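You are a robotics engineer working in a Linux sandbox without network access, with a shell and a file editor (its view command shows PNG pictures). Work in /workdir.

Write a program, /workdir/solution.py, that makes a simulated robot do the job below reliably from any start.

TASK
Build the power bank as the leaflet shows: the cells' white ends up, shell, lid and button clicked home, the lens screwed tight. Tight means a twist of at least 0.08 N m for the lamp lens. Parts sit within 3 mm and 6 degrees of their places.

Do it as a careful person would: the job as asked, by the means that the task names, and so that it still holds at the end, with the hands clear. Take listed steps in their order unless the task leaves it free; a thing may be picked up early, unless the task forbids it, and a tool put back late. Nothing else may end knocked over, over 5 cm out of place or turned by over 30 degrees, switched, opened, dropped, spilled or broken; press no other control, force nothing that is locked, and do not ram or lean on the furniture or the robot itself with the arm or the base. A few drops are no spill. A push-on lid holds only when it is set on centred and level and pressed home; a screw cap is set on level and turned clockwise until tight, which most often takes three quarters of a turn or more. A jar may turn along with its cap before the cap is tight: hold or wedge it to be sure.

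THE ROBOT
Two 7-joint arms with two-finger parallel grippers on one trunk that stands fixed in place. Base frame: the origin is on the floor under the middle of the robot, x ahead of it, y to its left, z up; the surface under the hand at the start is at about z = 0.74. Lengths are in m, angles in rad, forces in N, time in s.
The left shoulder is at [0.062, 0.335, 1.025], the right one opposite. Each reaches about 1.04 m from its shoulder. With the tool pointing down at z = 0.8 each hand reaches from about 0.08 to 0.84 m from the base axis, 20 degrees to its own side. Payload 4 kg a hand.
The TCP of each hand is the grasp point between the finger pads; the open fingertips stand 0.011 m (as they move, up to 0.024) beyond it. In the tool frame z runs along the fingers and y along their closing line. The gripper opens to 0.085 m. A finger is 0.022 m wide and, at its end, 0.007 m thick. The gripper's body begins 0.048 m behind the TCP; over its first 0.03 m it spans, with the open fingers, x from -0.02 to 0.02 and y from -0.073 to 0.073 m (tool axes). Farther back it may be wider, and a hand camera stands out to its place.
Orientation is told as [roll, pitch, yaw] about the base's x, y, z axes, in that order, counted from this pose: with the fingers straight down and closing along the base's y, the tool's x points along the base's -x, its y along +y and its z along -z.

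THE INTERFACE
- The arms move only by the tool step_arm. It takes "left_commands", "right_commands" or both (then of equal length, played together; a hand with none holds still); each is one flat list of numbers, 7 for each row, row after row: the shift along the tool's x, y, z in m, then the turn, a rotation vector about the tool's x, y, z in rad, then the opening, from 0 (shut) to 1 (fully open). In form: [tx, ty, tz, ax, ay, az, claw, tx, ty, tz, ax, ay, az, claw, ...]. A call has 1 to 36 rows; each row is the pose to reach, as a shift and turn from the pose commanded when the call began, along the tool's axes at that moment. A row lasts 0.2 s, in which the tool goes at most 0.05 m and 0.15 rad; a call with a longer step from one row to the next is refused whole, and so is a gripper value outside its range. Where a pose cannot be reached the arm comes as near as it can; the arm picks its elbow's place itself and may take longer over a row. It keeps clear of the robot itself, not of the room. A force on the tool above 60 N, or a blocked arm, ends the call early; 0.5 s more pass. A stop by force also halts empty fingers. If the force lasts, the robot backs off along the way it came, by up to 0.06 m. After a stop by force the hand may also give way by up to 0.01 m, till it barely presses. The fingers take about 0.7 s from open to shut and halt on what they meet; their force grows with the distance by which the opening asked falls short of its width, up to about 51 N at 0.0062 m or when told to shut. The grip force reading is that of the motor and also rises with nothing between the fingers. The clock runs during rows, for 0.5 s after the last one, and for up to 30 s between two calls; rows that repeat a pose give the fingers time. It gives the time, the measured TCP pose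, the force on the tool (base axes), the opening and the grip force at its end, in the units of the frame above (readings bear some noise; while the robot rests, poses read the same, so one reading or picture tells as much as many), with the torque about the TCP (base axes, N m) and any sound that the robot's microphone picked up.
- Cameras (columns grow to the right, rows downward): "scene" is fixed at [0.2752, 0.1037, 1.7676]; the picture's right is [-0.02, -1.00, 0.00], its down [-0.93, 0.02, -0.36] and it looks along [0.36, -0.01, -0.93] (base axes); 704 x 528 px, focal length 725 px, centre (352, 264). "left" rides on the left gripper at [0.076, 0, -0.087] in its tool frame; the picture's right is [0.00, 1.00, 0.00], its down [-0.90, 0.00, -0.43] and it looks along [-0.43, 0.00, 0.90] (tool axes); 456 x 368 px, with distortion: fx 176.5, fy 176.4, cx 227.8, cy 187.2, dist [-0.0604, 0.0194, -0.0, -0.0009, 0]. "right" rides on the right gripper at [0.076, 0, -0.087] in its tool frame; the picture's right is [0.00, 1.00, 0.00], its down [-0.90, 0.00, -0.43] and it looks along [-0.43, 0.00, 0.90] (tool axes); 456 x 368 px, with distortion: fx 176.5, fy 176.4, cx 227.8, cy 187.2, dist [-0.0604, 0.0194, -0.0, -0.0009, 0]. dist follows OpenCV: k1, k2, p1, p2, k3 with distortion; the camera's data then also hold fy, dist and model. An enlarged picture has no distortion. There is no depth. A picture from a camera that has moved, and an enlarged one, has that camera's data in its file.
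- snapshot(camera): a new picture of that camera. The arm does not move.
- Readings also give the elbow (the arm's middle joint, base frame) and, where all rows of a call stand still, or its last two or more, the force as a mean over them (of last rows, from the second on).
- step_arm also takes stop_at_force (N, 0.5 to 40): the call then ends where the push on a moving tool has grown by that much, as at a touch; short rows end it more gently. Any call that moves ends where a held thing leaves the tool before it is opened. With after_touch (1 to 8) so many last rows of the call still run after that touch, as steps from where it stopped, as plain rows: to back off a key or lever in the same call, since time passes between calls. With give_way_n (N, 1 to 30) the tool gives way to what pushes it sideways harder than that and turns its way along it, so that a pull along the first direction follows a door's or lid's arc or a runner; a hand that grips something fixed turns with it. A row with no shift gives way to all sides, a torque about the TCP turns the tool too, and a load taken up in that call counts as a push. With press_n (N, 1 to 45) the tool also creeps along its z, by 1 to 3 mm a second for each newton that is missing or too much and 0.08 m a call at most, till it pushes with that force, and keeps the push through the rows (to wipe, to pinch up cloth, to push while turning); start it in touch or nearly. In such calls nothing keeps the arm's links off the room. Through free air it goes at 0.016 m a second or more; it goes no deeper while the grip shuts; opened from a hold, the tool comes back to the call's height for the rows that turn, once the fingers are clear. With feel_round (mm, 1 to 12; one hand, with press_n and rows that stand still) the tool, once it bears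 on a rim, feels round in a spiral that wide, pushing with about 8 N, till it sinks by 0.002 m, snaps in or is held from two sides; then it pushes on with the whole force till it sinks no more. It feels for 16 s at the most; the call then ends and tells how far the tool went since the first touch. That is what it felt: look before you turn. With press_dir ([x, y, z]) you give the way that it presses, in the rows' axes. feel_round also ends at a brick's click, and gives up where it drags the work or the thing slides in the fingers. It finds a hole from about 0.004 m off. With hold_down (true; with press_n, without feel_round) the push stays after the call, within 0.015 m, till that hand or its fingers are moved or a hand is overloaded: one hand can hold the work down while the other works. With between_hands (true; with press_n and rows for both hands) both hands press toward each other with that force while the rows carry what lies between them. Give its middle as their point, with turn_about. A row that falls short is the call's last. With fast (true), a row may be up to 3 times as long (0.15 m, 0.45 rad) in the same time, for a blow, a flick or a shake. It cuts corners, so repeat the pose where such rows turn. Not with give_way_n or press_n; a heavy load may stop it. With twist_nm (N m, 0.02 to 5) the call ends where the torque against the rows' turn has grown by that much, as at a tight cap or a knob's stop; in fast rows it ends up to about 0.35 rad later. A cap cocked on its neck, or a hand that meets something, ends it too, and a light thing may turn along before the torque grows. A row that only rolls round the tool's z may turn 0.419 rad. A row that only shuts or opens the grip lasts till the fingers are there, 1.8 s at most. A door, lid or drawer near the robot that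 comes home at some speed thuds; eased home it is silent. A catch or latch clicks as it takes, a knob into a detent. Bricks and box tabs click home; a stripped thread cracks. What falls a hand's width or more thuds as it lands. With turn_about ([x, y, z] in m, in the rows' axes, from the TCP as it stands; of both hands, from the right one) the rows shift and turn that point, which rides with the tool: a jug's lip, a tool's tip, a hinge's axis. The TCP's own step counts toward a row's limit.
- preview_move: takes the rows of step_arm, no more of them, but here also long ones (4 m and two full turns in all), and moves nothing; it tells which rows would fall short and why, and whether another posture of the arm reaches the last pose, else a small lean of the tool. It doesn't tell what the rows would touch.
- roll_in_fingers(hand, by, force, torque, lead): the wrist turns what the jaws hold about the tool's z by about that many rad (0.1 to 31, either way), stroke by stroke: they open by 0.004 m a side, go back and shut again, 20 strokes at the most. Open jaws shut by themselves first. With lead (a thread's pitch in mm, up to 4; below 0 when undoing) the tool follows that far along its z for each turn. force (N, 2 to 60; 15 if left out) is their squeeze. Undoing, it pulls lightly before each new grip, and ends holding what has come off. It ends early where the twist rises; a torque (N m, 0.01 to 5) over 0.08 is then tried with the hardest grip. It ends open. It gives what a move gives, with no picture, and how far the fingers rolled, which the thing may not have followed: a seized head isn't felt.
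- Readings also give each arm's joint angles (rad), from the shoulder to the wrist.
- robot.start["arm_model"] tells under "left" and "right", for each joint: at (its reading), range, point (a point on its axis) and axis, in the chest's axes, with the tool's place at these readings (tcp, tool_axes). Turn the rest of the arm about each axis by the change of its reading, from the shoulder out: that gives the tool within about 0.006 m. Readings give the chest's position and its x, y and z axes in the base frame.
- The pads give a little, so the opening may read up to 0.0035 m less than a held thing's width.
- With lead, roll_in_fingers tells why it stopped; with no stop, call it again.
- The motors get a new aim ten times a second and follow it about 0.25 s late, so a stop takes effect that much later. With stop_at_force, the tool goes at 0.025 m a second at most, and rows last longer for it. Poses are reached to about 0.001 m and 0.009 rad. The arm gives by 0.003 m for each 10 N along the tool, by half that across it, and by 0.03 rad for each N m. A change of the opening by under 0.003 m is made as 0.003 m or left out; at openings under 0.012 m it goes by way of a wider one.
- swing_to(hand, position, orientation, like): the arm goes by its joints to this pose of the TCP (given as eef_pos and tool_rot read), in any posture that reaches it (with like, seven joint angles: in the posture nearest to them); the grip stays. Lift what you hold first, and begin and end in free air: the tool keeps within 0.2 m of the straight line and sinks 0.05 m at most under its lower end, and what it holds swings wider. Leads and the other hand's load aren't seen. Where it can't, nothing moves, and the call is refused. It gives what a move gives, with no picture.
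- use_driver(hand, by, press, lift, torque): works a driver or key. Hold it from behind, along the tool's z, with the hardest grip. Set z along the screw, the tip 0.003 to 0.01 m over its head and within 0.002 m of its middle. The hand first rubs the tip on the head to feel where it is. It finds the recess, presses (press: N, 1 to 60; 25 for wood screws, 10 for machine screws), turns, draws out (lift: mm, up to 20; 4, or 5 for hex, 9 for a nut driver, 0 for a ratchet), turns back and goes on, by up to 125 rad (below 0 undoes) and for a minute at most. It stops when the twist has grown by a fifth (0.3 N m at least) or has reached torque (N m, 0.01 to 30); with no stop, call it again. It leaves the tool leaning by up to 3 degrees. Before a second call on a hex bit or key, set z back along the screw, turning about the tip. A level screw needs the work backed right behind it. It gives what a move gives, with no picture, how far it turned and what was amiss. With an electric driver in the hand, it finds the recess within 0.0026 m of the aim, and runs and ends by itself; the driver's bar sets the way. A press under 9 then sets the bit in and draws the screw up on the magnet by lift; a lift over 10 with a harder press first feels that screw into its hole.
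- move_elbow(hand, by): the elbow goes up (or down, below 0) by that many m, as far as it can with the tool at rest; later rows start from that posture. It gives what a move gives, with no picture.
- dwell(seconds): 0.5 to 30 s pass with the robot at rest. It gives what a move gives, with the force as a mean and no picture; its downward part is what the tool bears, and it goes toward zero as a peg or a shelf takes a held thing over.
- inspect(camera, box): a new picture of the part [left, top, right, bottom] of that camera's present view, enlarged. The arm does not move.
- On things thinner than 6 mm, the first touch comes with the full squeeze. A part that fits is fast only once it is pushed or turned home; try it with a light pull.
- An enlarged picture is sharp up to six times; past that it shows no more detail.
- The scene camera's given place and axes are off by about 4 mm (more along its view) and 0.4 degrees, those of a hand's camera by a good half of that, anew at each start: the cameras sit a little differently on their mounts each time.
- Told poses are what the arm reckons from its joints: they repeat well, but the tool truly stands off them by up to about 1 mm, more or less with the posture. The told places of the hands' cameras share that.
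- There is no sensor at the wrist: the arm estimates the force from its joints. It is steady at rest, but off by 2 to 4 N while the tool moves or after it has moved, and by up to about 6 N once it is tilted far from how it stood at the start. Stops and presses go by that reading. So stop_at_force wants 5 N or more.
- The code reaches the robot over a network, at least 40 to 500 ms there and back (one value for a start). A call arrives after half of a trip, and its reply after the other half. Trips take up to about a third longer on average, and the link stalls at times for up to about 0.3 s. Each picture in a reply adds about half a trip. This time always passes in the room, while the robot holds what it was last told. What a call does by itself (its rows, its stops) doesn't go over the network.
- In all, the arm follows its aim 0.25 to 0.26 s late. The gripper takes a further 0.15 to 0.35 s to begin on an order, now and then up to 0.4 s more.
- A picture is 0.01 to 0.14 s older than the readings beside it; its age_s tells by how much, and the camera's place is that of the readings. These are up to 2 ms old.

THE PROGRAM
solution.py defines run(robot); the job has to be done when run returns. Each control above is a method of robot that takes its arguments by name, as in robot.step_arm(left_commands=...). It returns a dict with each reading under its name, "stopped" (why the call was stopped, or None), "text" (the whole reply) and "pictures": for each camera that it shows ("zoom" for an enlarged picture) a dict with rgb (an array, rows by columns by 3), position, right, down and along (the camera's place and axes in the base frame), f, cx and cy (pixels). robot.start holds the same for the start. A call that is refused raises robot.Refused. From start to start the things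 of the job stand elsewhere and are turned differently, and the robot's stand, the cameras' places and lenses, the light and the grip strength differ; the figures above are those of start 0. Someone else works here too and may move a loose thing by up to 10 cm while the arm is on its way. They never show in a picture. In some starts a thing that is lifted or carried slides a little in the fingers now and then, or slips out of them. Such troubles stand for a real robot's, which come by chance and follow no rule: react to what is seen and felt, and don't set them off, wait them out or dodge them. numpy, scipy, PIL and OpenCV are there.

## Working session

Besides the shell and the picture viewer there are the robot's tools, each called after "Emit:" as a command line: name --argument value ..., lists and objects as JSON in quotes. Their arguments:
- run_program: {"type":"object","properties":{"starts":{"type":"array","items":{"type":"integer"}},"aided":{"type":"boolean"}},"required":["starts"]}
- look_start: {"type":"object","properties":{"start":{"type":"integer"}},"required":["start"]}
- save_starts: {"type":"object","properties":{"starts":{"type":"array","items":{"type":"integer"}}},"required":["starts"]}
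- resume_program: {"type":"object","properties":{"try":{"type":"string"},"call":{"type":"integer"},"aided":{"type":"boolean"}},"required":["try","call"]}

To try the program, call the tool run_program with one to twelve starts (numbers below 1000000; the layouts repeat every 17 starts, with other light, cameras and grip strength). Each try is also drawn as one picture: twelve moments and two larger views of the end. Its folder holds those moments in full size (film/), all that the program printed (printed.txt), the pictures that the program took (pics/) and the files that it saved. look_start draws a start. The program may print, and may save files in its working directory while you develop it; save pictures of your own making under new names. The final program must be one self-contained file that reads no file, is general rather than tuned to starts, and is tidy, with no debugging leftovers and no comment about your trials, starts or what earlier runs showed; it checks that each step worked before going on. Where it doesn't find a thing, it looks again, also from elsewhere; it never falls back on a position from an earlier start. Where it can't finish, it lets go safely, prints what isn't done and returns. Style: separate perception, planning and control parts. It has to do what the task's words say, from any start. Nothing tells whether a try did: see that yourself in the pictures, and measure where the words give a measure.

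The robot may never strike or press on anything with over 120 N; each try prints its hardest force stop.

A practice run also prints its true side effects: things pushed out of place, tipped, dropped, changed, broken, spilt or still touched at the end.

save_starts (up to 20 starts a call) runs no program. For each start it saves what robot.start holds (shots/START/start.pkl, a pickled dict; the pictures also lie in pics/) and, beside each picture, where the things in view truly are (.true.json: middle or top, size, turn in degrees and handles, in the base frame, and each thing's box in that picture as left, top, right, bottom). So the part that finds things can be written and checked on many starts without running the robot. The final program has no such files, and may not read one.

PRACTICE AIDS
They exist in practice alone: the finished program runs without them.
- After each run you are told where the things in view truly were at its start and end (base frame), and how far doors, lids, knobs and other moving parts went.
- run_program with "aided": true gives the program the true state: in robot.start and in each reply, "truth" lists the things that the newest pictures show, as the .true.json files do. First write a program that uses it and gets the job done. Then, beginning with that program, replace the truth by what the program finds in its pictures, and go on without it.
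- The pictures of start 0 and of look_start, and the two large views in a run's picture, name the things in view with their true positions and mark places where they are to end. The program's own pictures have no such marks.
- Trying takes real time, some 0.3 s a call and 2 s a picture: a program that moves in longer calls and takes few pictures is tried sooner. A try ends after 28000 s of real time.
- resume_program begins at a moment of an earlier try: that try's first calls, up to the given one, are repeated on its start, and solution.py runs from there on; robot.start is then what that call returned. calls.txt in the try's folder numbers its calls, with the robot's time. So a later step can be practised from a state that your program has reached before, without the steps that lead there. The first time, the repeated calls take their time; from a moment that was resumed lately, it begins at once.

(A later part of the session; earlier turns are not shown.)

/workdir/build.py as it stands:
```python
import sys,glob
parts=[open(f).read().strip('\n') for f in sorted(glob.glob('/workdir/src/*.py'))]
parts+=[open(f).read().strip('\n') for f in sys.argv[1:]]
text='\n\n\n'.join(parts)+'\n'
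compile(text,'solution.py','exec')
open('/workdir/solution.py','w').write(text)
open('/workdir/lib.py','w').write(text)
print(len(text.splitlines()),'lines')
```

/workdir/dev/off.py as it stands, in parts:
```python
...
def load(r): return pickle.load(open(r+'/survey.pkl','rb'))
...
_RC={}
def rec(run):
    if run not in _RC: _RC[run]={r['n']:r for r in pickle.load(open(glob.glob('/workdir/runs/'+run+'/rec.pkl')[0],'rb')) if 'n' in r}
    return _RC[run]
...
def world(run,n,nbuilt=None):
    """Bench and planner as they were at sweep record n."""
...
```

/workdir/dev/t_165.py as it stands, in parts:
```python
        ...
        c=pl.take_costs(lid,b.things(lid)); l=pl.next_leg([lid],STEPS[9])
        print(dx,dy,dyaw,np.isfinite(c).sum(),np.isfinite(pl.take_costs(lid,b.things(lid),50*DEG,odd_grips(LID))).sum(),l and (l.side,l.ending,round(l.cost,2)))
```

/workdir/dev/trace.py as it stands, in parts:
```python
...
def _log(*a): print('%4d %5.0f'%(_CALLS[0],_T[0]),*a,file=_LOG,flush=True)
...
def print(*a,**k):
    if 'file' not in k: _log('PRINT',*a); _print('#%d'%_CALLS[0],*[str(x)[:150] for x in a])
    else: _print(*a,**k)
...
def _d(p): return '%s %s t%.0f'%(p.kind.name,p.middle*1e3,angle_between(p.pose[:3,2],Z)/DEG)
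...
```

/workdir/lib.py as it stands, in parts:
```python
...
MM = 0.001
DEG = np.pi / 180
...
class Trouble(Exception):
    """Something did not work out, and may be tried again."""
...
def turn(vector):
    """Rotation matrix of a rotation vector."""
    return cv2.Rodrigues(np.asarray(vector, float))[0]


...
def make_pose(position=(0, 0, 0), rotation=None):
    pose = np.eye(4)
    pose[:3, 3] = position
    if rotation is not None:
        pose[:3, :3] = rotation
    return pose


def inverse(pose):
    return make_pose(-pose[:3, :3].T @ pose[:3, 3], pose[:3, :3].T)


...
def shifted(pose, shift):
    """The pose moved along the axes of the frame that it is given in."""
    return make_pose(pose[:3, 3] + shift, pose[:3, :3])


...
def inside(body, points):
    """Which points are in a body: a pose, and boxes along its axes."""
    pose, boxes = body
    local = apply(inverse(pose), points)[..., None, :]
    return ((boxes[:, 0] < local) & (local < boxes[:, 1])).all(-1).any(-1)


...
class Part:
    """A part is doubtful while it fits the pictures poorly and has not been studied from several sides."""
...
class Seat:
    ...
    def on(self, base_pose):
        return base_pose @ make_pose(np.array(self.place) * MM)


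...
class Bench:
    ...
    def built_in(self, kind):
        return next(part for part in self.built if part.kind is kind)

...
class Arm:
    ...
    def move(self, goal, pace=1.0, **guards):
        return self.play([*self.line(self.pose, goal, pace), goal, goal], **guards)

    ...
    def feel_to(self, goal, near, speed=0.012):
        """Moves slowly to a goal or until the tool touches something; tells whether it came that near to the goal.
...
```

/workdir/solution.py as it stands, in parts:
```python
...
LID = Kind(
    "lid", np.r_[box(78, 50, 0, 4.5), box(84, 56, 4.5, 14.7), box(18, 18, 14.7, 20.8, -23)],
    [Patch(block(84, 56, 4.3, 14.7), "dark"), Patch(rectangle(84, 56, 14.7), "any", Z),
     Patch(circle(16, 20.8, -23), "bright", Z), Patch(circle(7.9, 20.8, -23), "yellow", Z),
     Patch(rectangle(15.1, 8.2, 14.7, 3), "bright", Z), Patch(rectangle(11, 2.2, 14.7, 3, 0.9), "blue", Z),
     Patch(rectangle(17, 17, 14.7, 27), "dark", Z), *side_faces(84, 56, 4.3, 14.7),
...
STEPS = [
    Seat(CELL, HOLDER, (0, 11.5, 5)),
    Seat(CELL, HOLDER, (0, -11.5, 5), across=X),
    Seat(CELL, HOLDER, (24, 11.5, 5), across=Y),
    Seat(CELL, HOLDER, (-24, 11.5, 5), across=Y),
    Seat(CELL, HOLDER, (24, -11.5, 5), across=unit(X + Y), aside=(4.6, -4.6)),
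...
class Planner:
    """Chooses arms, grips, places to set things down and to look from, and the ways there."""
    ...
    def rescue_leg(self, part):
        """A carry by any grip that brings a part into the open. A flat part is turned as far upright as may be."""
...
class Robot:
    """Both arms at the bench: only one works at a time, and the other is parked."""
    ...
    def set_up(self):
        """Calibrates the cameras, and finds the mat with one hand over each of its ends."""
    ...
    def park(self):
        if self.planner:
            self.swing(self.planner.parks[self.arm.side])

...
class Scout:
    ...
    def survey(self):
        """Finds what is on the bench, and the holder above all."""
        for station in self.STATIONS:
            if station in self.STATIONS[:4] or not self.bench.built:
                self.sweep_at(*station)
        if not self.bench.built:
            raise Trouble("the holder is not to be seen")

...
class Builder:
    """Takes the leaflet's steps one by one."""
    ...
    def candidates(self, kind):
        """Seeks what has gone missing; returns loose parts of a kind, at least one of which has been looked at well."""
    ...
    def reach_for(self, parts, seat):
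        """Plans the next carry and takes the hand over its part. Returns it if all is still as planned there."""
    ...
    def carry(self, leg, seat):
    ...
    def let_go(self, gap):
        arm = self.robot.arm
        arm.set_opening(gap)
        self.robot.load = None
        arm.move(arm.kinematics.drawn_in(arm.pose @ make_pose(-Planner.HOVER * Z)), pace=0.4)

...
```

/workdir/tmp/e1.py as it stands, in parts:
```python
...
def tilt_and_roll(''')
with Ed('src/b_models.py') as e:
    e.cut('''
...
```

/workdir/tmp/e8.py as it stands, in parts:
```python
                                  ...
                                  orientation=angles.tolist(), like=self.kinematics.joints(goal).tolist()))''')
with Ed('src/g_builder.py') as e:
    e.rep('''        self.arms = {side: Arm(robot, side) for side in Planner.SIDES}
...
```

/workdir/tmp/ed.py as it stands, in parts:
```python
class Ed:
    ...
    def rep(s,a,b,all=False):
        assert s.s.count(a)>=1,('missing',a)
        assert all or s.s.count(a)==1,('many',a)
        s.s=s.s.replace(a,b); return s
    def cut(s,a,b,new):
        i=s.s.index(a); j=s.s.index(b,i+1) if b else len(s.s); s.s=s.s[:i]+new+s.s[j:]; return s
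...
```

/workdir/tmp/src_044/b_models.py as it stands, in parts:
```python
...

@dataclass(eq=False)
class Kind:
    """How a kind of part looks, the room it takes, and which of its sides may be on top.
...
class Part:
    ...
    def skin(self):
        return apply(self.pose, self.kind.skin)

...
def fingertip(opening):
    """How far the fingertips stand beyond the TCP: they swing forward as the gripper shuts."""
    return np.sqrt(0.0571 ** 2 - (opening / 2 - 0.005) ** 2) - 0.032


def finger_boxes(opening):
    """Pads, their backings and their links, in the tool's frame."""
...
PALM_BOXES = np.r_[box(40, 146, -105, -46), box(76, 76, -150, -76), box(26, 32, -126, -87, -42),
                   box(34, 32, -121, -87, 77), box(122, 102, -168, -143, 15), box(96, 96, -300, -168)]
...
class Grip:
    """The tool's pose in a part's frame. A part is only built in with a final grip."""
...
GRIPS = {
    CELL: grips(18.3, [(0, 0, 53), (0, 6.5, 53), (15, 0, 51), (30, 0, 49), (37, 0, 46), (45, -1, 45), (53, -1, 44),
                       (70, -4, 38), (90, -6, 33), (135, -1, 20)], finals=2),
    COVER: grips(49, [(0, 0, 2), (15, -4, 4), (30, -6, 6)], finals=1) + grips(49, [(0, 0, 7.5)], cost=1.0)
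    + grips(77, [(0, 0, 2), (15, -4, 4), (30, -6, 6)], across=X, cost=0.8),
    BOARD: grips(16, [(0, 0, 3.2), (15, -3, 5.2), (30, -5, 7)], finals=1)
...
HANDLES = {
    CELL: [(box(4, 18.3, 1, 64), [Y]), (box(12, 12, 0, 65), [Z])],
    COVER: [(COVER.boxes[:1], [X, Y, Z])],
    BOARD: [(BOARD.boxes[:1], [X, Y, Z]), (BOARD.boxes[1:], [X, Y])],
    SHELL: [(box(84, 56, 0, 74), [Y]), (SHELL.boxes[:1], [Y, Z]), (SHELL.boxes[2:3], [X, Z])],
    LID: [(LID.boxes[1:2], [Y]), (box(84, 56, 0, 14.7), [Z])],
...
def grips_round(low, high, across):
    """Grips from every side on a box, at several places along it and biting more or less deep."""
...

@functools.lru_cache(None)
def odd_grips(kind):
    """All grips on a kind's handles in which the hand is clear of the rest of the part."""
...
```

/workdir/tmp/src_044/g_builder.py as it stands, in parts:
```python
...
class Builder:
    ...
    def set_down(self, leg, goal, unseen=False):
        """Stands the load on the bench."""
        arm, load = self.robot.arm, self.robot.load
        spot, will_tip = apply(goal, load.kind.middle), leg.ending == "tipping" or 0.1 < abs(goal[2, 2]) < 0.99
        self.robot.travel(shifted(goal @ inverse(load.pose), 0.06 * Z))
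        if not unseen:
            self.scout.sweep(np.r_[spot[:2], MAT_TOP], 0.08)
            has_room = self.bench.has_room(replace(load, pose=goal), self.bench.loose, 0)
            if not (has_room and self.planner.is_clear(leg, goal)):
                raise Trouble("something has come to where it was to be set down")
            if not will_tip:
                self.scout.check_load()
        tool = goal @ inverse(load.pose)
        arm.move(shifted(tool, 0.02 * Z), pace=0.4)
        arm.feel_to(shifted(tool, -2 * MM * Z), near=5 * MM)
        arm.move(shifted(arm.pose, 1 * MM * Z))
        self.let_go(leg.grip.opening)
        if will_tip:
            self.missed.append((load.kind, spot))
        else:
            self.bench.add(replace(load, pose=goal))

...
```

```bash
cd /workdir/tmp && python3 - <<'EOF'
from ed import Ed
with Ed('src/b_models.py') as e:
    e.cut('''@functools.lru_cache(None)
def odd_grips''','''@dataclass(eq=False)
class Seat''','''def skewed(grip, degrees):
    """A grip with the hand leaning along the jaws' line, which gains reach that way; the part rights itself in it."""
    tips = make_pose(fingertip(grip.width) * Z)
    tool = grip.tool @ tips @ make_pose(rotation=turn(degrees * DEG * X)) @ inverse(tips)
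    return Grip(tool, grip.width, False, grip.cost + 1 + abs(degrees) / 6)


@functools.lru_cache(None)
def odd_grips(kind):
    """All grips on a kind's handles in which the hand is clear of the rest of the part, and skewed usual ones."""
    clear = [grip for (handle,), axes in HANDLES[kind] for across in axes for grip in grips_round(*handle, across)
             for hand in [np.r_[finger_boxes(grip.opening), finger_boxes(grip.width + MM), PALM_BOXES]]
             if not inside((grip.tool, hand), kind.skin[::2]).any()]
    return clear + [skewed(grip, degrees) for grip in GRIPS[kind] for degrees in (-7, -3, 3, 7) if kind.flat]


''')
EOF
cd /workdir && python3 build.py && sed -i 's/l and (l.side,l.ending,round(l.cost,2))/l and (l.side,l.ending,round(l.cost,2),np.round(l.tool[:3,2],2),np.round(l.goal[:3,3],2))/' dev/t_165.py && python3 dev/t_165.py && OMP_NUM_THREADS=1 python3 dev/t_reach.py lid 20
```

```text
2242 lines
165 [ 0.06 -0.34  1.02]
0 0 0 0 30 ('right', 'tipping', 0.46, array([ 0.,  0., -1.]), array([ 0.66, -0.19,  0.75]))
2 0 0 0 28 ('right', 'tipping', 1.68, array([ 0.05,  0.01, -1.  ]), array([ 0.66, -0.19,  0.75]))
0 -2 0 0 32 ('right', 'tipping', 0.46, array([ 0.,  0., -1.]), array([ 0.66, -0.19,  0.75]))
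2 -2 0 0 28 ('right', 'tipping', 1.68, array([ 0.05,  0.01, -1.  ]), array([ 0.66, -0.19,  0.75]))
0 0 2 0 32 ('right', 'tipping', 0.47, array([ 0.04, -0.26, -0.97]), array([ 0.66, -0.19,  0.75]))
0 0 -2 2 44 ('right', 'standing', 2.71, array([-0.02,  0.26, -0.97]), array([ 0.61, -0.07,  0.75]))
-2 2 0 8 58 ('right', 'standing', 2.61, array([ 0.,  0., -1.]), array([ 0.61, -0.07,  0.75]))
148 [ 0.06 -0.34  1.02]
0 0 0 8 58 ('right', 'standing', 2.6, array([ 0.,  0., -1.]), array([ 0.61, -0.07,  0.75]))
2 0 0 0 30 ('right', 'tipping', 0.46, array([ 0.,  0., -1.]), array([ 0.66, -0.19,  0.75]))
0 -2 0 8 62 ('right', 'standing', 2.59, array([ 0.,  0., -1.]), array([ 0.61, -0.07,  0.75]))
2 -2 0 0 32 ('right', 'tipping', 0.45, array([ 0.,  0., -1.]), array([ 0.66, -0.19,  0.75]))
0 0 2 8 59 ('right', 'standing', 2.6, array([ 0.,  0., -1.]), array([ 0.61, -0.07,  0.75]))
0 0 -2 10 66 ('right', 'standing', 2.6, array([ 0.,  0., -1.]), array([ 0.61, -0.07,  0.75]))
-2 2 0 10 68 ('right', 'standing', 2.54, array([ 0.,  0., -1.]), array([ 0.61, -0.07,  0.75]))
lid {'ok': 271, 'odd': 29, 'NONE': 20} 91s
lid 0 r 0.79 [304. 171.]
lid 0 r 0.78 [263. 151.]
lid 1 r 0.75 [270. 134.]
lid 3 r 0.71 [320. 143.]
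lid 3 r 0.73 [297. 165.]
lid 3 r 0.77 [252. 196.]
lid 5 r 0.76 [317. 196.]
lid 5 r 0.75 [340. 191.]
lid 6 r 0.77 [425. 167.]
lid 6 r 0.80 [342. 194.]
lid 6 r 0.76 [400. 157.]
lid 11 r 0.79 [281. 174.]
lid 11 r 0.79 [359. 189.]
lid 11 r 0.81 [361. 211.]
```

```bash
cd /workdir && cat > dev/skew.py <<'EOF'
_D=[7]
def odd_grips(kind): return [skewed(g,d) for g in GRIPS[kind] for d in (-_D[0],_D[0])]
def next_leg(self,parts,seat): 
    l=self.rescue_leg(parts[0]); _log('RESCUE',_d(parts[0]),l and (l.side,l.tool[:3,2]*100,l.goal[:3,3]*1e3)); return l
Planner.next_leg=next_leg
def _run(robot):
    R=Robot(robot); R.set_up(); B=Builder(R); B.scout.survey()
    for deg in (7,3,7):
        _D[0]=deg
        for _ in range(3):
            leg=B.reach_for(B.candidates(LID),STEPS[9])
            if leg:
                try: B.carry(leg,STEPS[9]); print('carried',deg)
                except Trouble as t: print(t); B.let_go(R.arm.width+.008)
                break
    print(_d(B.candidates(LID)[0])); R.park()
EOF
python3 build.py dev/trace.py dev/skew.py
```

```text
2353 lines
```

Emit:
run_program --starts '[165,159,164]' --aided true

```text
start 165: the program ran to its end; ended at 372 s after 142 calls; force stops 0; side effects: none; picture: runs/048_start165/film.png
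truly, at the start (base frame, m): lithium cell middle [0.541, -0.002, 0.778], turned -18.0 degrees; lithium cell middle [0.541, 0.282, 0.778], turned -13.0 degrees; lithium cell middle [0.554, 0.063, 0.778], turned 146.0 degrees; lithium cell middle [0.747, 0.134, 0.778], turned -54.0 degrees; lithium cell middle [0.8, -0.013, 0.778], turned -123.0 degrees; lithium cell middle [0.624, 0.351, 0.778], turned 83.0 degrees; contact cover middle [0.706, 0.265, 0.755], turned -65.0 degrees; charging board middle [0.735, -0.08, 0.759], turned -90.0 degrees; power bank shell middle [0.616, -0.044, 0.774], turned 36.0 degrees; power bank lid middle [0.764, -0.251, 0.756], turned -84.0 degrees; power button middle [0.483, -0.128, 0.747], turned 59.0 degrees; lamp lens middle [0.498, -0.07, 0.752], turned -42.0 degrees; cell holder middle [0.645, 0.08, 0.756], turned -90.0 degrees; green work mat middle [0.66, 0.08, 0.747], turned -90.0 degrees
truly, at the end (base frame, m): lithium cell middle [0.541, -0.002, 0.778], turned -18.0 degrees; lithium cell middle [0.541, 0.282, 0.778], turned -13.0 degrees; lithium cell middle [0.554, 0.063, 0.778], turned 146.0 degrees; lithium cell middle [0.747, 0.134, 0.778], turned -54.0 degrees; lithium cell middle [0.8, -0.013, 0.778], turned -123.0 degrees; lithium cell middle [0.624, 0.351, 0.778], turned 83.0 degrees; contact cover middle [0.706, 0.265, 0.755], turned -65.0 degrees; charging board middle [0.735, -0.08, 0.759], turned -90.0 degrees; power bank shell middle [0.616, -0.044, 0.774], turned 36.0 degrees; power bank lid middle [0.709, -0.192, 0.756], turned 180.0 degrees; power button middle [0.483, -0.128, 0.747], turned 59.0 degrees; lamp lens middle [0.498, -0.07, 0.752], turned -42.0 degrees; white plug middle [0.427, 0.669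, 0.751], turned -90.0 degrees; mini computer middle [0.542, 0.697, 0.774], turned -90.0 degrees
#58 carried 7
#91 carried 3
#125 carried 7
#140 lid [ 709.9 -191.3  756.7] t0
calls 142 sim 372 cpu 125 elbow-wall 0.19

start 159: the program ran to its end; ended at 394 s after 143 calls; force stops 0; side effects: none; picture: runs/048_start159/film.png
truly, at the start (base frame, m): lithium cell middle [0.547, -0.056, 0.778], turned 27.0 degrees; lithium cell middle [0.562, 0.448, 0.749], turned 4.0 degrees; lithium cell middle [0.527, 0.248, 0.778], turned 72.0 degrees; lithium cell middle [0.712, 0.001, 0.778], turned 148.0 degrees; lithium cell middle [0.673, 0.237, 0.778], turned 149.0 degrees; lithium cell middle [0.626, 0.349, 0.778], turned -25.0 degrees; contact cover middle [0.753, 0.27, 0.755], turned 99.0 degrees; charging board middle [0.735, -0.08, 0.759], turned -90.0 degrees; power bank shell middle [0.635, -0.044, 0.774], turned -157.0 degrees; power bank lid middle [0.79, -0.257, 0.755], turned 160.0 degrees; power button middle [0.529, -0.205, 0.753], turned 35.0 degrees; lamp lens middle [0.679, -0.226, 0.755], turned 148.0 degrees; cell holder middle [0.645, 0.08, 0.756], turned -90.0 degrees; green work mat middle [0.66, 0.08, 0.747], turned -90.0 degrees
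truly, at the end (base frame, m): lithium cell middle [0.547, -0.056, 0.778], turned 27.0 degrees; lithium cell middle [0.562, 0.448, 0.749], turned 4.0 degrees; lithium cell middle [0.527, 0.248, 0.778], turned 72.0 degrees; lithium cell middle [0.712, 0.001, 0.778], turned 148.0 degrees; lithium cell middle [0.673, 0.237, 0.778], turned 149.0 degrees; lithium cell middle [0.626, 0.349, 0.778], turned -25.0 degrees; contact cover middle [0.753, 0.27, 0.755], turned 99.0 degrees; charging board middle [0.735, -0.08, 0.759], turned -90.0 degrees; power bank shell middle [0.635, -0.044, 0.774], turned -157.0 degrees; power bank lid middle [0.444, -0.188, 0.75], turned -180.0 degrees; power button middle [0.529, -0.205, 0.753], turned 35.0 degrees; lamp lens middle [0.679, -0.226, 0.755], turned 148.0 degrees; white plug middle [0.427, 0.669, 0.751], turned -90.0 degrees; mini computer middle [0.542, 0.697, 0.774], turned -90.0 degrees; white lead middle [0.334, 0.715, 0.749]; white plug middle [0.427, 0.761, 0.751], turned -90.0 degrees
#58 carried 7
#92 carried 3
#126 carried 7
#141 lid [ 444.8 -189.6  750.2] t0
calls 143 sim 394 cpu 124 elbow-wall 0.19

start 164: the program ran to its end; ended at 422 s after 169 calls; force stops 0; side effects: none; picture: runs/048_start164/film.png
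truly, at the start (base frame, m): lithium cell middle [0.472, -0.074, 0.749], turned -90.0 degrees; lithium cell middle [0.581, 0.109, 0.778], turned -83.0 degrees; lithium cell middle [0.553, 0.354, 0.778], turned 31.0 degrees; lithium cell middle [0.633, 0.147, 0.778], turned -73.0 degrees; lithium cell middle [0.748, 0.154, 0.778], turned -2.0 degrees; lithium cell middle [0.617, 0.302, 0.778], turned 170.0 degrees; contact cover middle [0.743, 0.29, 0.755], turned -68.0 degrees; charging board middle [0.735, -0.08, 0.759], turned -90.0 degrees; power bank shell middle [0.731, 0.034, 0.774], turned 85.0 degrees; power bank lid middle [0.788, -0.252, 0.755], turned 165.0 degrees; power button middle [0.494, -0.25, 0.747], turned 100.0 degrees; lamp lens middle [0.799, -0.18, 0.755], turned 145.0 degrees; cell holder middle [0.645, 0.08, 0.756], turned -90.0 degrees; green work mat middle [0.66, 0.08, 0.747], turned -90.0 degrees
truly, at the end (base frame, m): lithium cell middle [0.472, -0.074, 0.749], turned -90.0 degrees; lithium cell middle [0.581, 0.109, 0.778], turned -83.0 degrees; lithium cell middle [0.553, 0.354, 0.778], turned 31.0 degrees; lithium cell middle [0.633, 0.147, 0.778], turned -73.0 degrees; lithium cell middle [0.748, 0.154, 0.778], turned -2.0 degrees; lithium cell middle [0.617, 0.302, 0.778], turned 170.0 degrees; contact cover middle [0.743, 0.29, 0.755], turned -68.0 degrees; charging board middle [0.735, -0.08, 0.759], turned -90.0 degrees; power bank shell middle [0.731, 0.034, 0.774], turned 85.0 degrees; power bank lid middle [0.659, -0.19, 0.756], turned 180.0 degrees; power button middle [0.494, -0.25, 0.747], turned 100.0 degrees; lamp lens middle [0.799, -0.18, 0.755], turned 145.0 degrees; white plug middle [0.427, 0.669, 0.751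], turned -90.0 degrees; mini computer middle [0.542, 0.697, 0.774], turned -90.0 degrees; white lead middle [0.333, 0.715, 0.749]
#60 carried 7
#94 carried 3
#151 carried 7
#167 lid [ 658.4 -189.4  756.1] t0
calls 169 sim 422 cpu 176 elbow-wall 0.18
```

```bash
cd /workdir && python3 build.py; for r in $(ls -d runs/*_start1[56]? | tail -3); do echo $r; sed -n '/RESCUE/,$p' $r/trace.txt | grep -v "sweep <\|swing\|identify.* [0-9]$" | cut -c1-140; done
```

```text
2242 lines
runs/048_start159
  39    76 RESCUE lid [ 790.6 -257.2  754.9] t7 ('right', array([ 17.7,  -8.9, -98. ]), array([ 445.4, -190.5,  741.2]))
  48    97   feel True r left [ 0.4 -1.   0.1] F [ 1.  -1.1 -0.2] w68.5 q [ 0.3  1.2  0.3  0.8 -0.2  1.  -0.4]
  50   101   took w56.8
  55   113   feel True r left [0.1 0.2 1.5] F [0.6 0.6 1.7] w56.8 q [ 1.   0.8  0.6  2.  -0.2  0.5 -1.1]
  58   119 PRINT carried 7
  73   151   LOCATE lid <26> <27> <28> lid [ 445.2 -189.4  750.2] t0 s0.93 e259 err[ 0.2 -1.4  0.2] tilt 0 30s
  73   151 RESCUE lid [ 445.2 -189.4  750.2] t0 ('right', array([ -3.4,  -3.6, -99.9]), array([ 445.4, -190.5,  740. ]))
  79   191   checked lid [ 445.2 -189.4  750.2] t0 err[ 0.2 -1.4  0.2] tilt 0  
  82   198   feel True r left [0.5 0.3 0.1] F [-1.3  0.2 -0.7] w68.5 q [ 0.7  0.7  0.5  1.9 -0.6  0.7 -0.6]
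  84   203   took w56.0
  89   214   feel True r left [-0.1  0.5  2.2] F [-0.7 -0.6  2.9] w56.0 q [ 0.7  0.7  0.5  2.  -0.5  0.6 -0.3]
  92   220 PRINT carried 3
 107   251   LOCATE lid <34> <35> <36> lid [ 445.6 -189.7  750.1] t0 s0.94 e259 err[ 0.6 -0.7  0.1] tilt 0 30s
 107   251 RESCUE lid [ 445.6 -189.7  750.1] t0 ('right', array([ -4.4, -11.1, -99.3]), array([ 445.4, -190.5,  740. ]))
 113   292   checked lid [ 445.6 -189.7  750.1] t0 err[ 0.6 -0.7  0.1] tilt 0  
 116   299   feel True r left [ 0.1 -0.5 -0.2] F [-0.4 -0.4 -0.2] w68.0 q [ 0.8  0.8  0.6  1.9 -0.5  0.7 -0.4]
 118   303   took w56.8
 123   314   feel True r left [-0.2  0.6  1.4] F [-0.3 -0.6  0.9] w56.8 q [ 0.8  0.7  0.5  1.9 -0.4  0.6 -0.1]
 126   320 PRINT carried 7
 141   351   LOCATE lid <42> <43> <44> lid [ 444.8 -189.6  750.2] t0 s0.95 e260 err[ 0.8 -1.6  0.2] tilt 0 31s
 141   351 PRINT lid [ 444.8 -189.6  750.2] t0
runs/048_start164
  38    71 RESCUE lid [ 788.5 -249.1  755.5] t7 ('right', array([ 18.2,  -6.5, -98.1]), array([ 659.4, -189. ,  747.2]))
  47    88   feel True r left [-0.4 -0.6 -0.9] F [-1.1 -0.3  1.3] w68.3 q [ 0.3  1.2  0.3  0.8 -0.2  1.  -0.3]
  49    91   took w56.8
  53    96     reply step_arm stopped in row 4 (right hand): the held thing left the tool; the commanded pose is now the measured one []
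  54    99     reply step_arm stopped in row 13 (right hand): the force on the tool changed by as much as was asked; the commanded pose now 
  55   101     reply step_arm stopped in row 4 (right hand): the force on the tool changed by as much as was asked; the commanded pose now l
  56   102     reply step_arm stopped in row 5 (right hand): the force on the tool changed by as much as was asked; the commanded pose now l
  57   104     reply step_arm stopped in row 5 (right hand): the force on the tool changed by as much as was asked; the commanded pose now l
  57   104   feel False r left [ 1.  -0.6  9. ] F [-0.7  0.8  2.3] w49.6 q [ 0.5  0.9  0.3  1.5 -0.1  0.6 -0.3]
  60   109 PRINT carried 7
  75   134   LOCATE lid <25> <26> <27> lid [ 658.7 -193.4  755.9] t0 s0.88 e260 err[-0.3  0.6 -0.1] tilt 0 30s
  75   134 RESCUE lid [ 658.7 -193.4  755.9] t0 ('right', array([  0.2,   5.2, -99.9]), array([ 659.4, -189. ,  746. ]))
  81   173   checked lid [ 658.7 -193.4  755.9] t0 err[-0.3  0.6 -0.1] tilt 0  
  84   178   feel True r left [ 0.4  0.3 -0.1] F [-1.4  1.4  0.5] w68.3 q [ 0.3  1.   0.1  1.2 -0.2  1.  -0. ]
  86   182   took w56.3
  91   191   feel True r left [-0.  -0.2  1.4] F [-1.7  0.9  4.1] w56.3 q [ 0.3  1.   0.2  1.2 -0.2  1.  -0.1]
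  94   195 PRINT carried 3
 110   225   LOCATE lid <34> <35> <36> lid [ 659.4 -188.9  755.7] t0 s0.88 e259 err[-0.6  1.1 -0.3] tilt 0 30s
 110   225 RESCUE lid [ 659.4 -188.9  755.7] t0 ('right', array([  0.3, -11.8, -99.3]), array([ 659.4, -189. ,  746. ]))
 116   264   checked lid [ 659.4 -188.9  755.7] t0 err[-76.6  24.1  -0.3] tilt 0  GONE
 131   290   LOCATE lid <41> <42> <43> lid [ 735.3 -212.3  755.7] t0 s0.87 e260 err[-0.7  0.7 -0.3] tilt 0 30s
 131   290 RESCUE lid [ 735.3 -212.3  755.7] t0 ('right', array([  0.2,  12.9, -99.2]), array([ 659.4, -189. ,  746. ]))
 138   332   checked lid [ 735.3 -212.3  755.7] t0 err[-0.7  0.7 -0.3] tilt 0  
 141   337   feel True r left [0.1 0.  0.1] F [-1.2  0.4  1.5] w68.0 q [ 0.1  1.2 -0.1  0.8 -0.1  1.2 -0.1]
 143   340   took w56.8
 148   349   feel True r left [-0.2 -0.2  1.9] F [-1.6  1.2  3.5] w56.8 q [ 0.1  1.  -0.1  1.2 -0.1  0.9 -0.1]
 151   354 PRINT carried 7
 167   383   LOCATE lid <51> <52> <53> lid [ 658.4 -189.4  756.1] t0 s0.88 e260 err[-0.6  0.6  0.1] tilt 0 27s
 167   383 PRINT lid [ 658.4 -189.4  756.1] t0
runs/048_start165
  39    71 RESCUE lid [ 765.3 -250.4  756.4] t0 ('right', array([ 12.2,   1.1, -99.3]), array([ 710.5, -190.8,  746. ]))
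  48    90   feel True r left [-0.  -0.3 -0.5] F [0.6 1.9 1.5] w68.3 q [ 0.1  1.1 -0.1  0.9  0.1  1.   1.5]
  50    93   took w56.3
  55   105   feel True r left [0.2 0.5 2.5] F [-1.   0.9  3.4] w56.3 q [ 0.4  1.1  0.2  0.9 -0.1  1.1  0.2]
  58   110 PRINT carried 7
  72   138   LOCATE lid <26> <27> <28> lid [ 711.  -190.1  756.7] t0 s0.88 e260 err[ 1.  -0.1  0.7] tilt 0 30s
  72   138 RESCUE lid [ 711.  -190.1  756.7] t0 ('right', array([ -1.7,   4.7, -99.9]), array([ 710.5, -190.8,  746. ]))
  78   179   checked lid [ 711.  -190.1  756.7] t0 err[ 1.  -0.1  0.7] tilt 0  
  81   185   feel True r left [-0.3 -1.  -0.1] F [-0.9 -0.1  1.6] w68.3 q [ 0.2  1.1  0.1  0.9 -0.2  1.2  0.3]
  83   189   took w56.0
  88   200   feel True r left [0.6 0.9 3.4] F [-2.8  0.4  6.9] w56.0 q [ 0.3  1.1  0.2  0.9 -0.3  1.2 -0.1]
  91   206 PRINT carried 3
 106   235   LOCATE lid <34> <35> <36> lid [ 711.9 -190.1  756.6] t0 s0.91 e259 err[ 0.9 -0.1  0.6] tilt 0 30s
 106   235 RESCUE lid [ 711.9 -190.1  756.6] t0 ('right', array([  0.3,  12.2, -99.3]), array([ 710.5, -190.8,  746. ]))
 112   275   checked lid [ 711.9 -190.1  756.6] t0 err[ 0.9 -0.1  0.6] tilt 0  
 115   282   feel True r left [ 0.5  0.4 -0.3] F [0.2 0.7 1.8] w67.9 q [ 0.2  1.1  0.1  0.9 -0.3  1.1 -0. ]
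 117   285   took w56.3
 122   295   feel True r left [-0.1 -0.   2.2] F [-0.4  1.3  5.2] w56.3 q [ 0.2  1.1  0.2  0.9 -0.3  1.1 -0. ]
 125   301 PRINT carried 7
 140   330   LOCATE lid <42> <43> <44> lid [ 709.9 -191.3  756.7] t0 s0.91 e259 err[0.9 0.7 0.7] tilt 0 30s
 140   330 PRINT lid [ 709.9 -191.3  756.7] t0
```

```bash
cd /workdir/tmp && python3 - <<'EOF'
from ed import Ed
with Ed('src/g_builder.py') as e:
    e.rep('''        arm.move(shifted(tool, 0.02 * Z), pace=0.4)
        arm.feel_to(shifted(tool, -2 * MM * Z), near=5 * MM)
        arm.move(shifted(arm.pose, 1 * MM * Z))
''','''        stopped = arm.move(shifted(tool, 0.02 * Z), pace=0.4)
        if stopped:
            raise Trouble(stopped)
        arm.feel_to(shifted(tool, -2 * MM * Z), near=5 * MM)
        arm.move(shifted(arm.pose, 1 * MM * Z))
''')
EOF
cd /workdir && python3 build.py; cat dev/t_plan.py; ls shots | tr '\n' ' '; python3 -c "
import json
t=json.load(open('shots/165/pics/000_scene.true.json')); print(str(t)[:900])"
```

```text
2244 lines
from t_find import *
import os
def perceived(r):
    f='/workdir/tmp/parts%s.pkl'%r[-2:]; D,o,b=cached(r)
    if not os.path.exists(f):
        out={}
        for p in D['pics']:
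            if 'thing' not in p or p['label'] not in NAMES: continue
            t=p['thing']; k=NAMES[t['name']]; v=mk(p,*o[p['hand']]); c=np.array(t['centre']); ray=c-v.eye
            ft=identify(v,b,[k],lambda h: v.eye+ray*(h-v.eye[2])/ray[2],.006,[v.fingers])
            if ft is None: continue
            q=ft.parts[0]; tell_apart(v,q,[]); key=(t['name'],*np.round(c,2)); sc=ft.evidence+100*q.told_apart
            if key not in out or out[key][0]<sc: out[key]=(sc,q.pose)
        pickle.dump(out,open(f,'wb'))
    b.loose=[Part(NAMES[k[0]],v[1]) for k,v in pickle.load(open(f,'rb')).items()]
    h=[p for p in b.loose if p.kind is HOLDER][0]; b.loose.remove(h); h.pose=make_pose([*h.pose[:2,3],MAT_TOP],turn(-90*DEG*Z)); b.built=[h]
    st=D['start']; chest=make_pose(st['chest position'],np.transpose(st['chest axes']))
    return b,Planner(b,{s:Kinematics(st['arm_model'][s],chest) for s in Planner.SIDES})
def tilt(T): return round(angle_between(T[:3,2],-Z)/DEG)
def simulate(b,P):
    log=[]
    for p in b.loose: p.told_apart=True
    for seat in STEPS:
        goal=seat.on(b.built_in(seat.base).pose)
        for n in range(8):
            parts=[p for p in b.loose if p.kind is seat.kind]
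            l=P.next_leg(parts,seat)
            if not l: log.append('!!NO PLAN %s %s'%(seat.kind.name,[p.middle for p in parts])); b.built.append(Part(seat.kind,goal)); b.loose=[p for p in b.loose if p not in parts[:1]]; break
            if l.to_seat: log.append('%s:%s%.1f'%(seat.kind.name[:3],l.side[0],l.cost)); b.loose.remove(l.part); b.built.append(Part(seat.kind,goal)); break
            log.append('[%s%s %s w%.0f %d>%d]'%('*'*(l.part.kind is not seat.kind),l.part.kind.name[:3],l.side[0],l.grip.width*1e3,tilt(l.tool),tilt(l.goal@l.grip.tool))); l.part.pose=l.goal
        else: log.append('!!LOOP')
    return log
if __name__=='__main__':
  for r in RUNS:
    if len(sys.argv)>1 and r[-2:] not in sys.argv[1:]: continue
    b,P=perceived(r); t0=time.process_time(); n=len(b.loose)
    print(r[-2:],n,*simulate(b,P),'%.0fs'%(time.process_time()-t0))
0 1 10 11 12 13 14 148 15 16 165 2 3 4 5 6 7 8 9 {'time_s': 0.0, 'things': [{'name': 'lithium cell', 'centre': [0.541, -0.002, 0.778], 'size': [0.018, 0.018, 0.065], 'yaw': -18.0, 'tilt': 0, 'foot_top_z': [0.746, 0.811], 'box': [340, 294, 353, 318]}, {'name': 'lithium cell', 'centre': [0.541, 0.282, 0.778], 'size': [0.018, 0.018, 0.065], 'yaw': -13.0, 'tilt': 0, 'foot_top_z': [0.746, 0.811], 'box': [144, 297, 164, 320]}, {'name': 'lithium cell', 'centre': [0.554, 0.063, 0.778], 'size': [0.018, 0.018, 0.065], 'yaw': 146.0, 'tilt': 0, 'foot_top_z': [0.746, 0.811], 'box': [294, 286, 310, 310]}, {'name': 'lithium cell', 'centre': [0.747, 0.134, 0.778], 'size': [0.018, 0.018, 0.065], 'yaw': -54.0, 'tilt': 0, 'foot_top_z': [0.746, 0.811], 'box': [250, 167, 266, 195]}, {'name': 'lithium cell', 'centre': [0.8, -0.013, 0.778], 'size': [0.018, 0.018, 0.065], 'yaw': -123.0, 'tilt': 0, 'foot_top_z': [0.746, 0.811], 'box': [346, 135, 358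, 165]}, {'
```

```bash
cd /workdir && cat > dev/t_sim.py <<'EOF'
import sys; sys.path.insert(0,'/workdir/dev')
from off import *
import off,os
rng=np.random.default_rng(int(sys.argv[1])); N=int(sys.argv[2])
runs=sorted(os.path.basename(r) for r in glob.glob('/workdir/runs/0[23][0679]_*') if os.path.exists(r+'/rec.pkl') and int(os.path.basename(r)[:3]) in (26,27,29,30))
worlds={}
for run in runs:
    lay=int(run.split('start')[1])%17
    if lay in worlds or lay%2!=int(sys.argv[1])%2: continue
    sw=[n for n,r in rec(run).items() if r['tag']=='sweep' and sum(k not in ('holder',"board's stand") for k,_ in r['parts'])==12 and r['parts'][-1][0] in ('holder',"board's stand") and r['parts'][-2][0]!='cell' or r['tag']=='sweep' and len(r['parts'])==14 and r['parts'][12][0]=='holder']
    if sw: worlds[lay]=world(run,sw[0])
    off._RC.clear()
print(sorted(worlds),flush=True)
for lay,(b0,pl0) in sorted(worlds.items()):
  for trial in range(N):
    b=copy.copy(b0); b.built=b0.built[:1]; b.loose=[]
    for p in b0.loose:
        m=p.middle; R=turn(rng.normal(0,1)*DEG*Z); b.loose.append(Part(p.kind,make_pose(m-R@m+np.r_[rng.normal(0,1,2),0]*MM,R)@p.pose,True))
    ks={s:copy.copy(k) for s,k in pl0.kinematics.items()}; d=np.r_[rng.uniform(-6,6,2),0]*MM
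    for k in ks.values(): k.shoulder=k.shoulder+d
    P=Planner(b,ks); log=[]; legs=0
    for seat in STEPS:
        goal=seat.on(b.built_in(seat.base).pose)
        for n in range(9):
            parts=[p for p in b.loose if p.kind is seat.kind]; l=P.next_leg(parts,seat); legs+=1
            if not l: log.append('!!NO PLAN %s %s'%(seat.kind.name,[p.middle for p in parts])); b.built.append(Part(seat.kind,goal)); b.loose=[p for p in b.loose if p not in parts[:1]]; break
            if l.ending=='seating': b.loose.remove(l.part); b.built.append(Part(seat.kind,goal)); break
            if l.ending=='tipping': log.append('tip '+l.part.kind.name)
            l.part.pose=l.goal
        else: log.append('!!LOOP '+seat.kind.name); b.built.append(Part(seat.kind,goal)); b.loose=[p for p in b.loose if p not in parts[:1]]
    print(lay,len(b0.loose),legs,*log,end=' | ',flush=True)
  print()
EOF
(OMP_NUM_THREADS=1 timeout 3000 python3 dev/t_sim.py 0 8 > tmp/l1.txt 2>&1 & OMP_NUM_THREADS=1 timeout 3000 python3 dev/t_sim.py 1 8 > tmp/l2.txt 2>&1; wait; cat tmp/l1.txt tmp/l2.txt)
```

```text
Still running in the background as job /tmp/bash_jobs.1000/8dee68a591b1 (pid 15387).
```

```bash
cd /workdir && ls /tmp/bash_jobs.1000/8dee68a591b1; cat /tmp/bash_jobs.1000/8dee68a591b1/rc 2>/dev/null; wc -l tmp/l1.txt tmp/l2.txt; grep -n '!!' tmp/l1.txt tmp/l2.txt | head; tail -5 tmp/l1.txt tmp/l2.txt; wc -l solution.py
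```

```text
pid
stderr
stdout
waiter
  3 tmp/l1.txt
  4 tmp/l2.txt
  7 total
2244 solution.pytail: option used in invalid context -- 5
```

```bash
cd /workdir; ls; ls tries 2>/dev/null | tail -5
```

```text
build.py
dev
lib.py
pics
runs
shots
solution.py
src
start0
tmp
trace.txt
```

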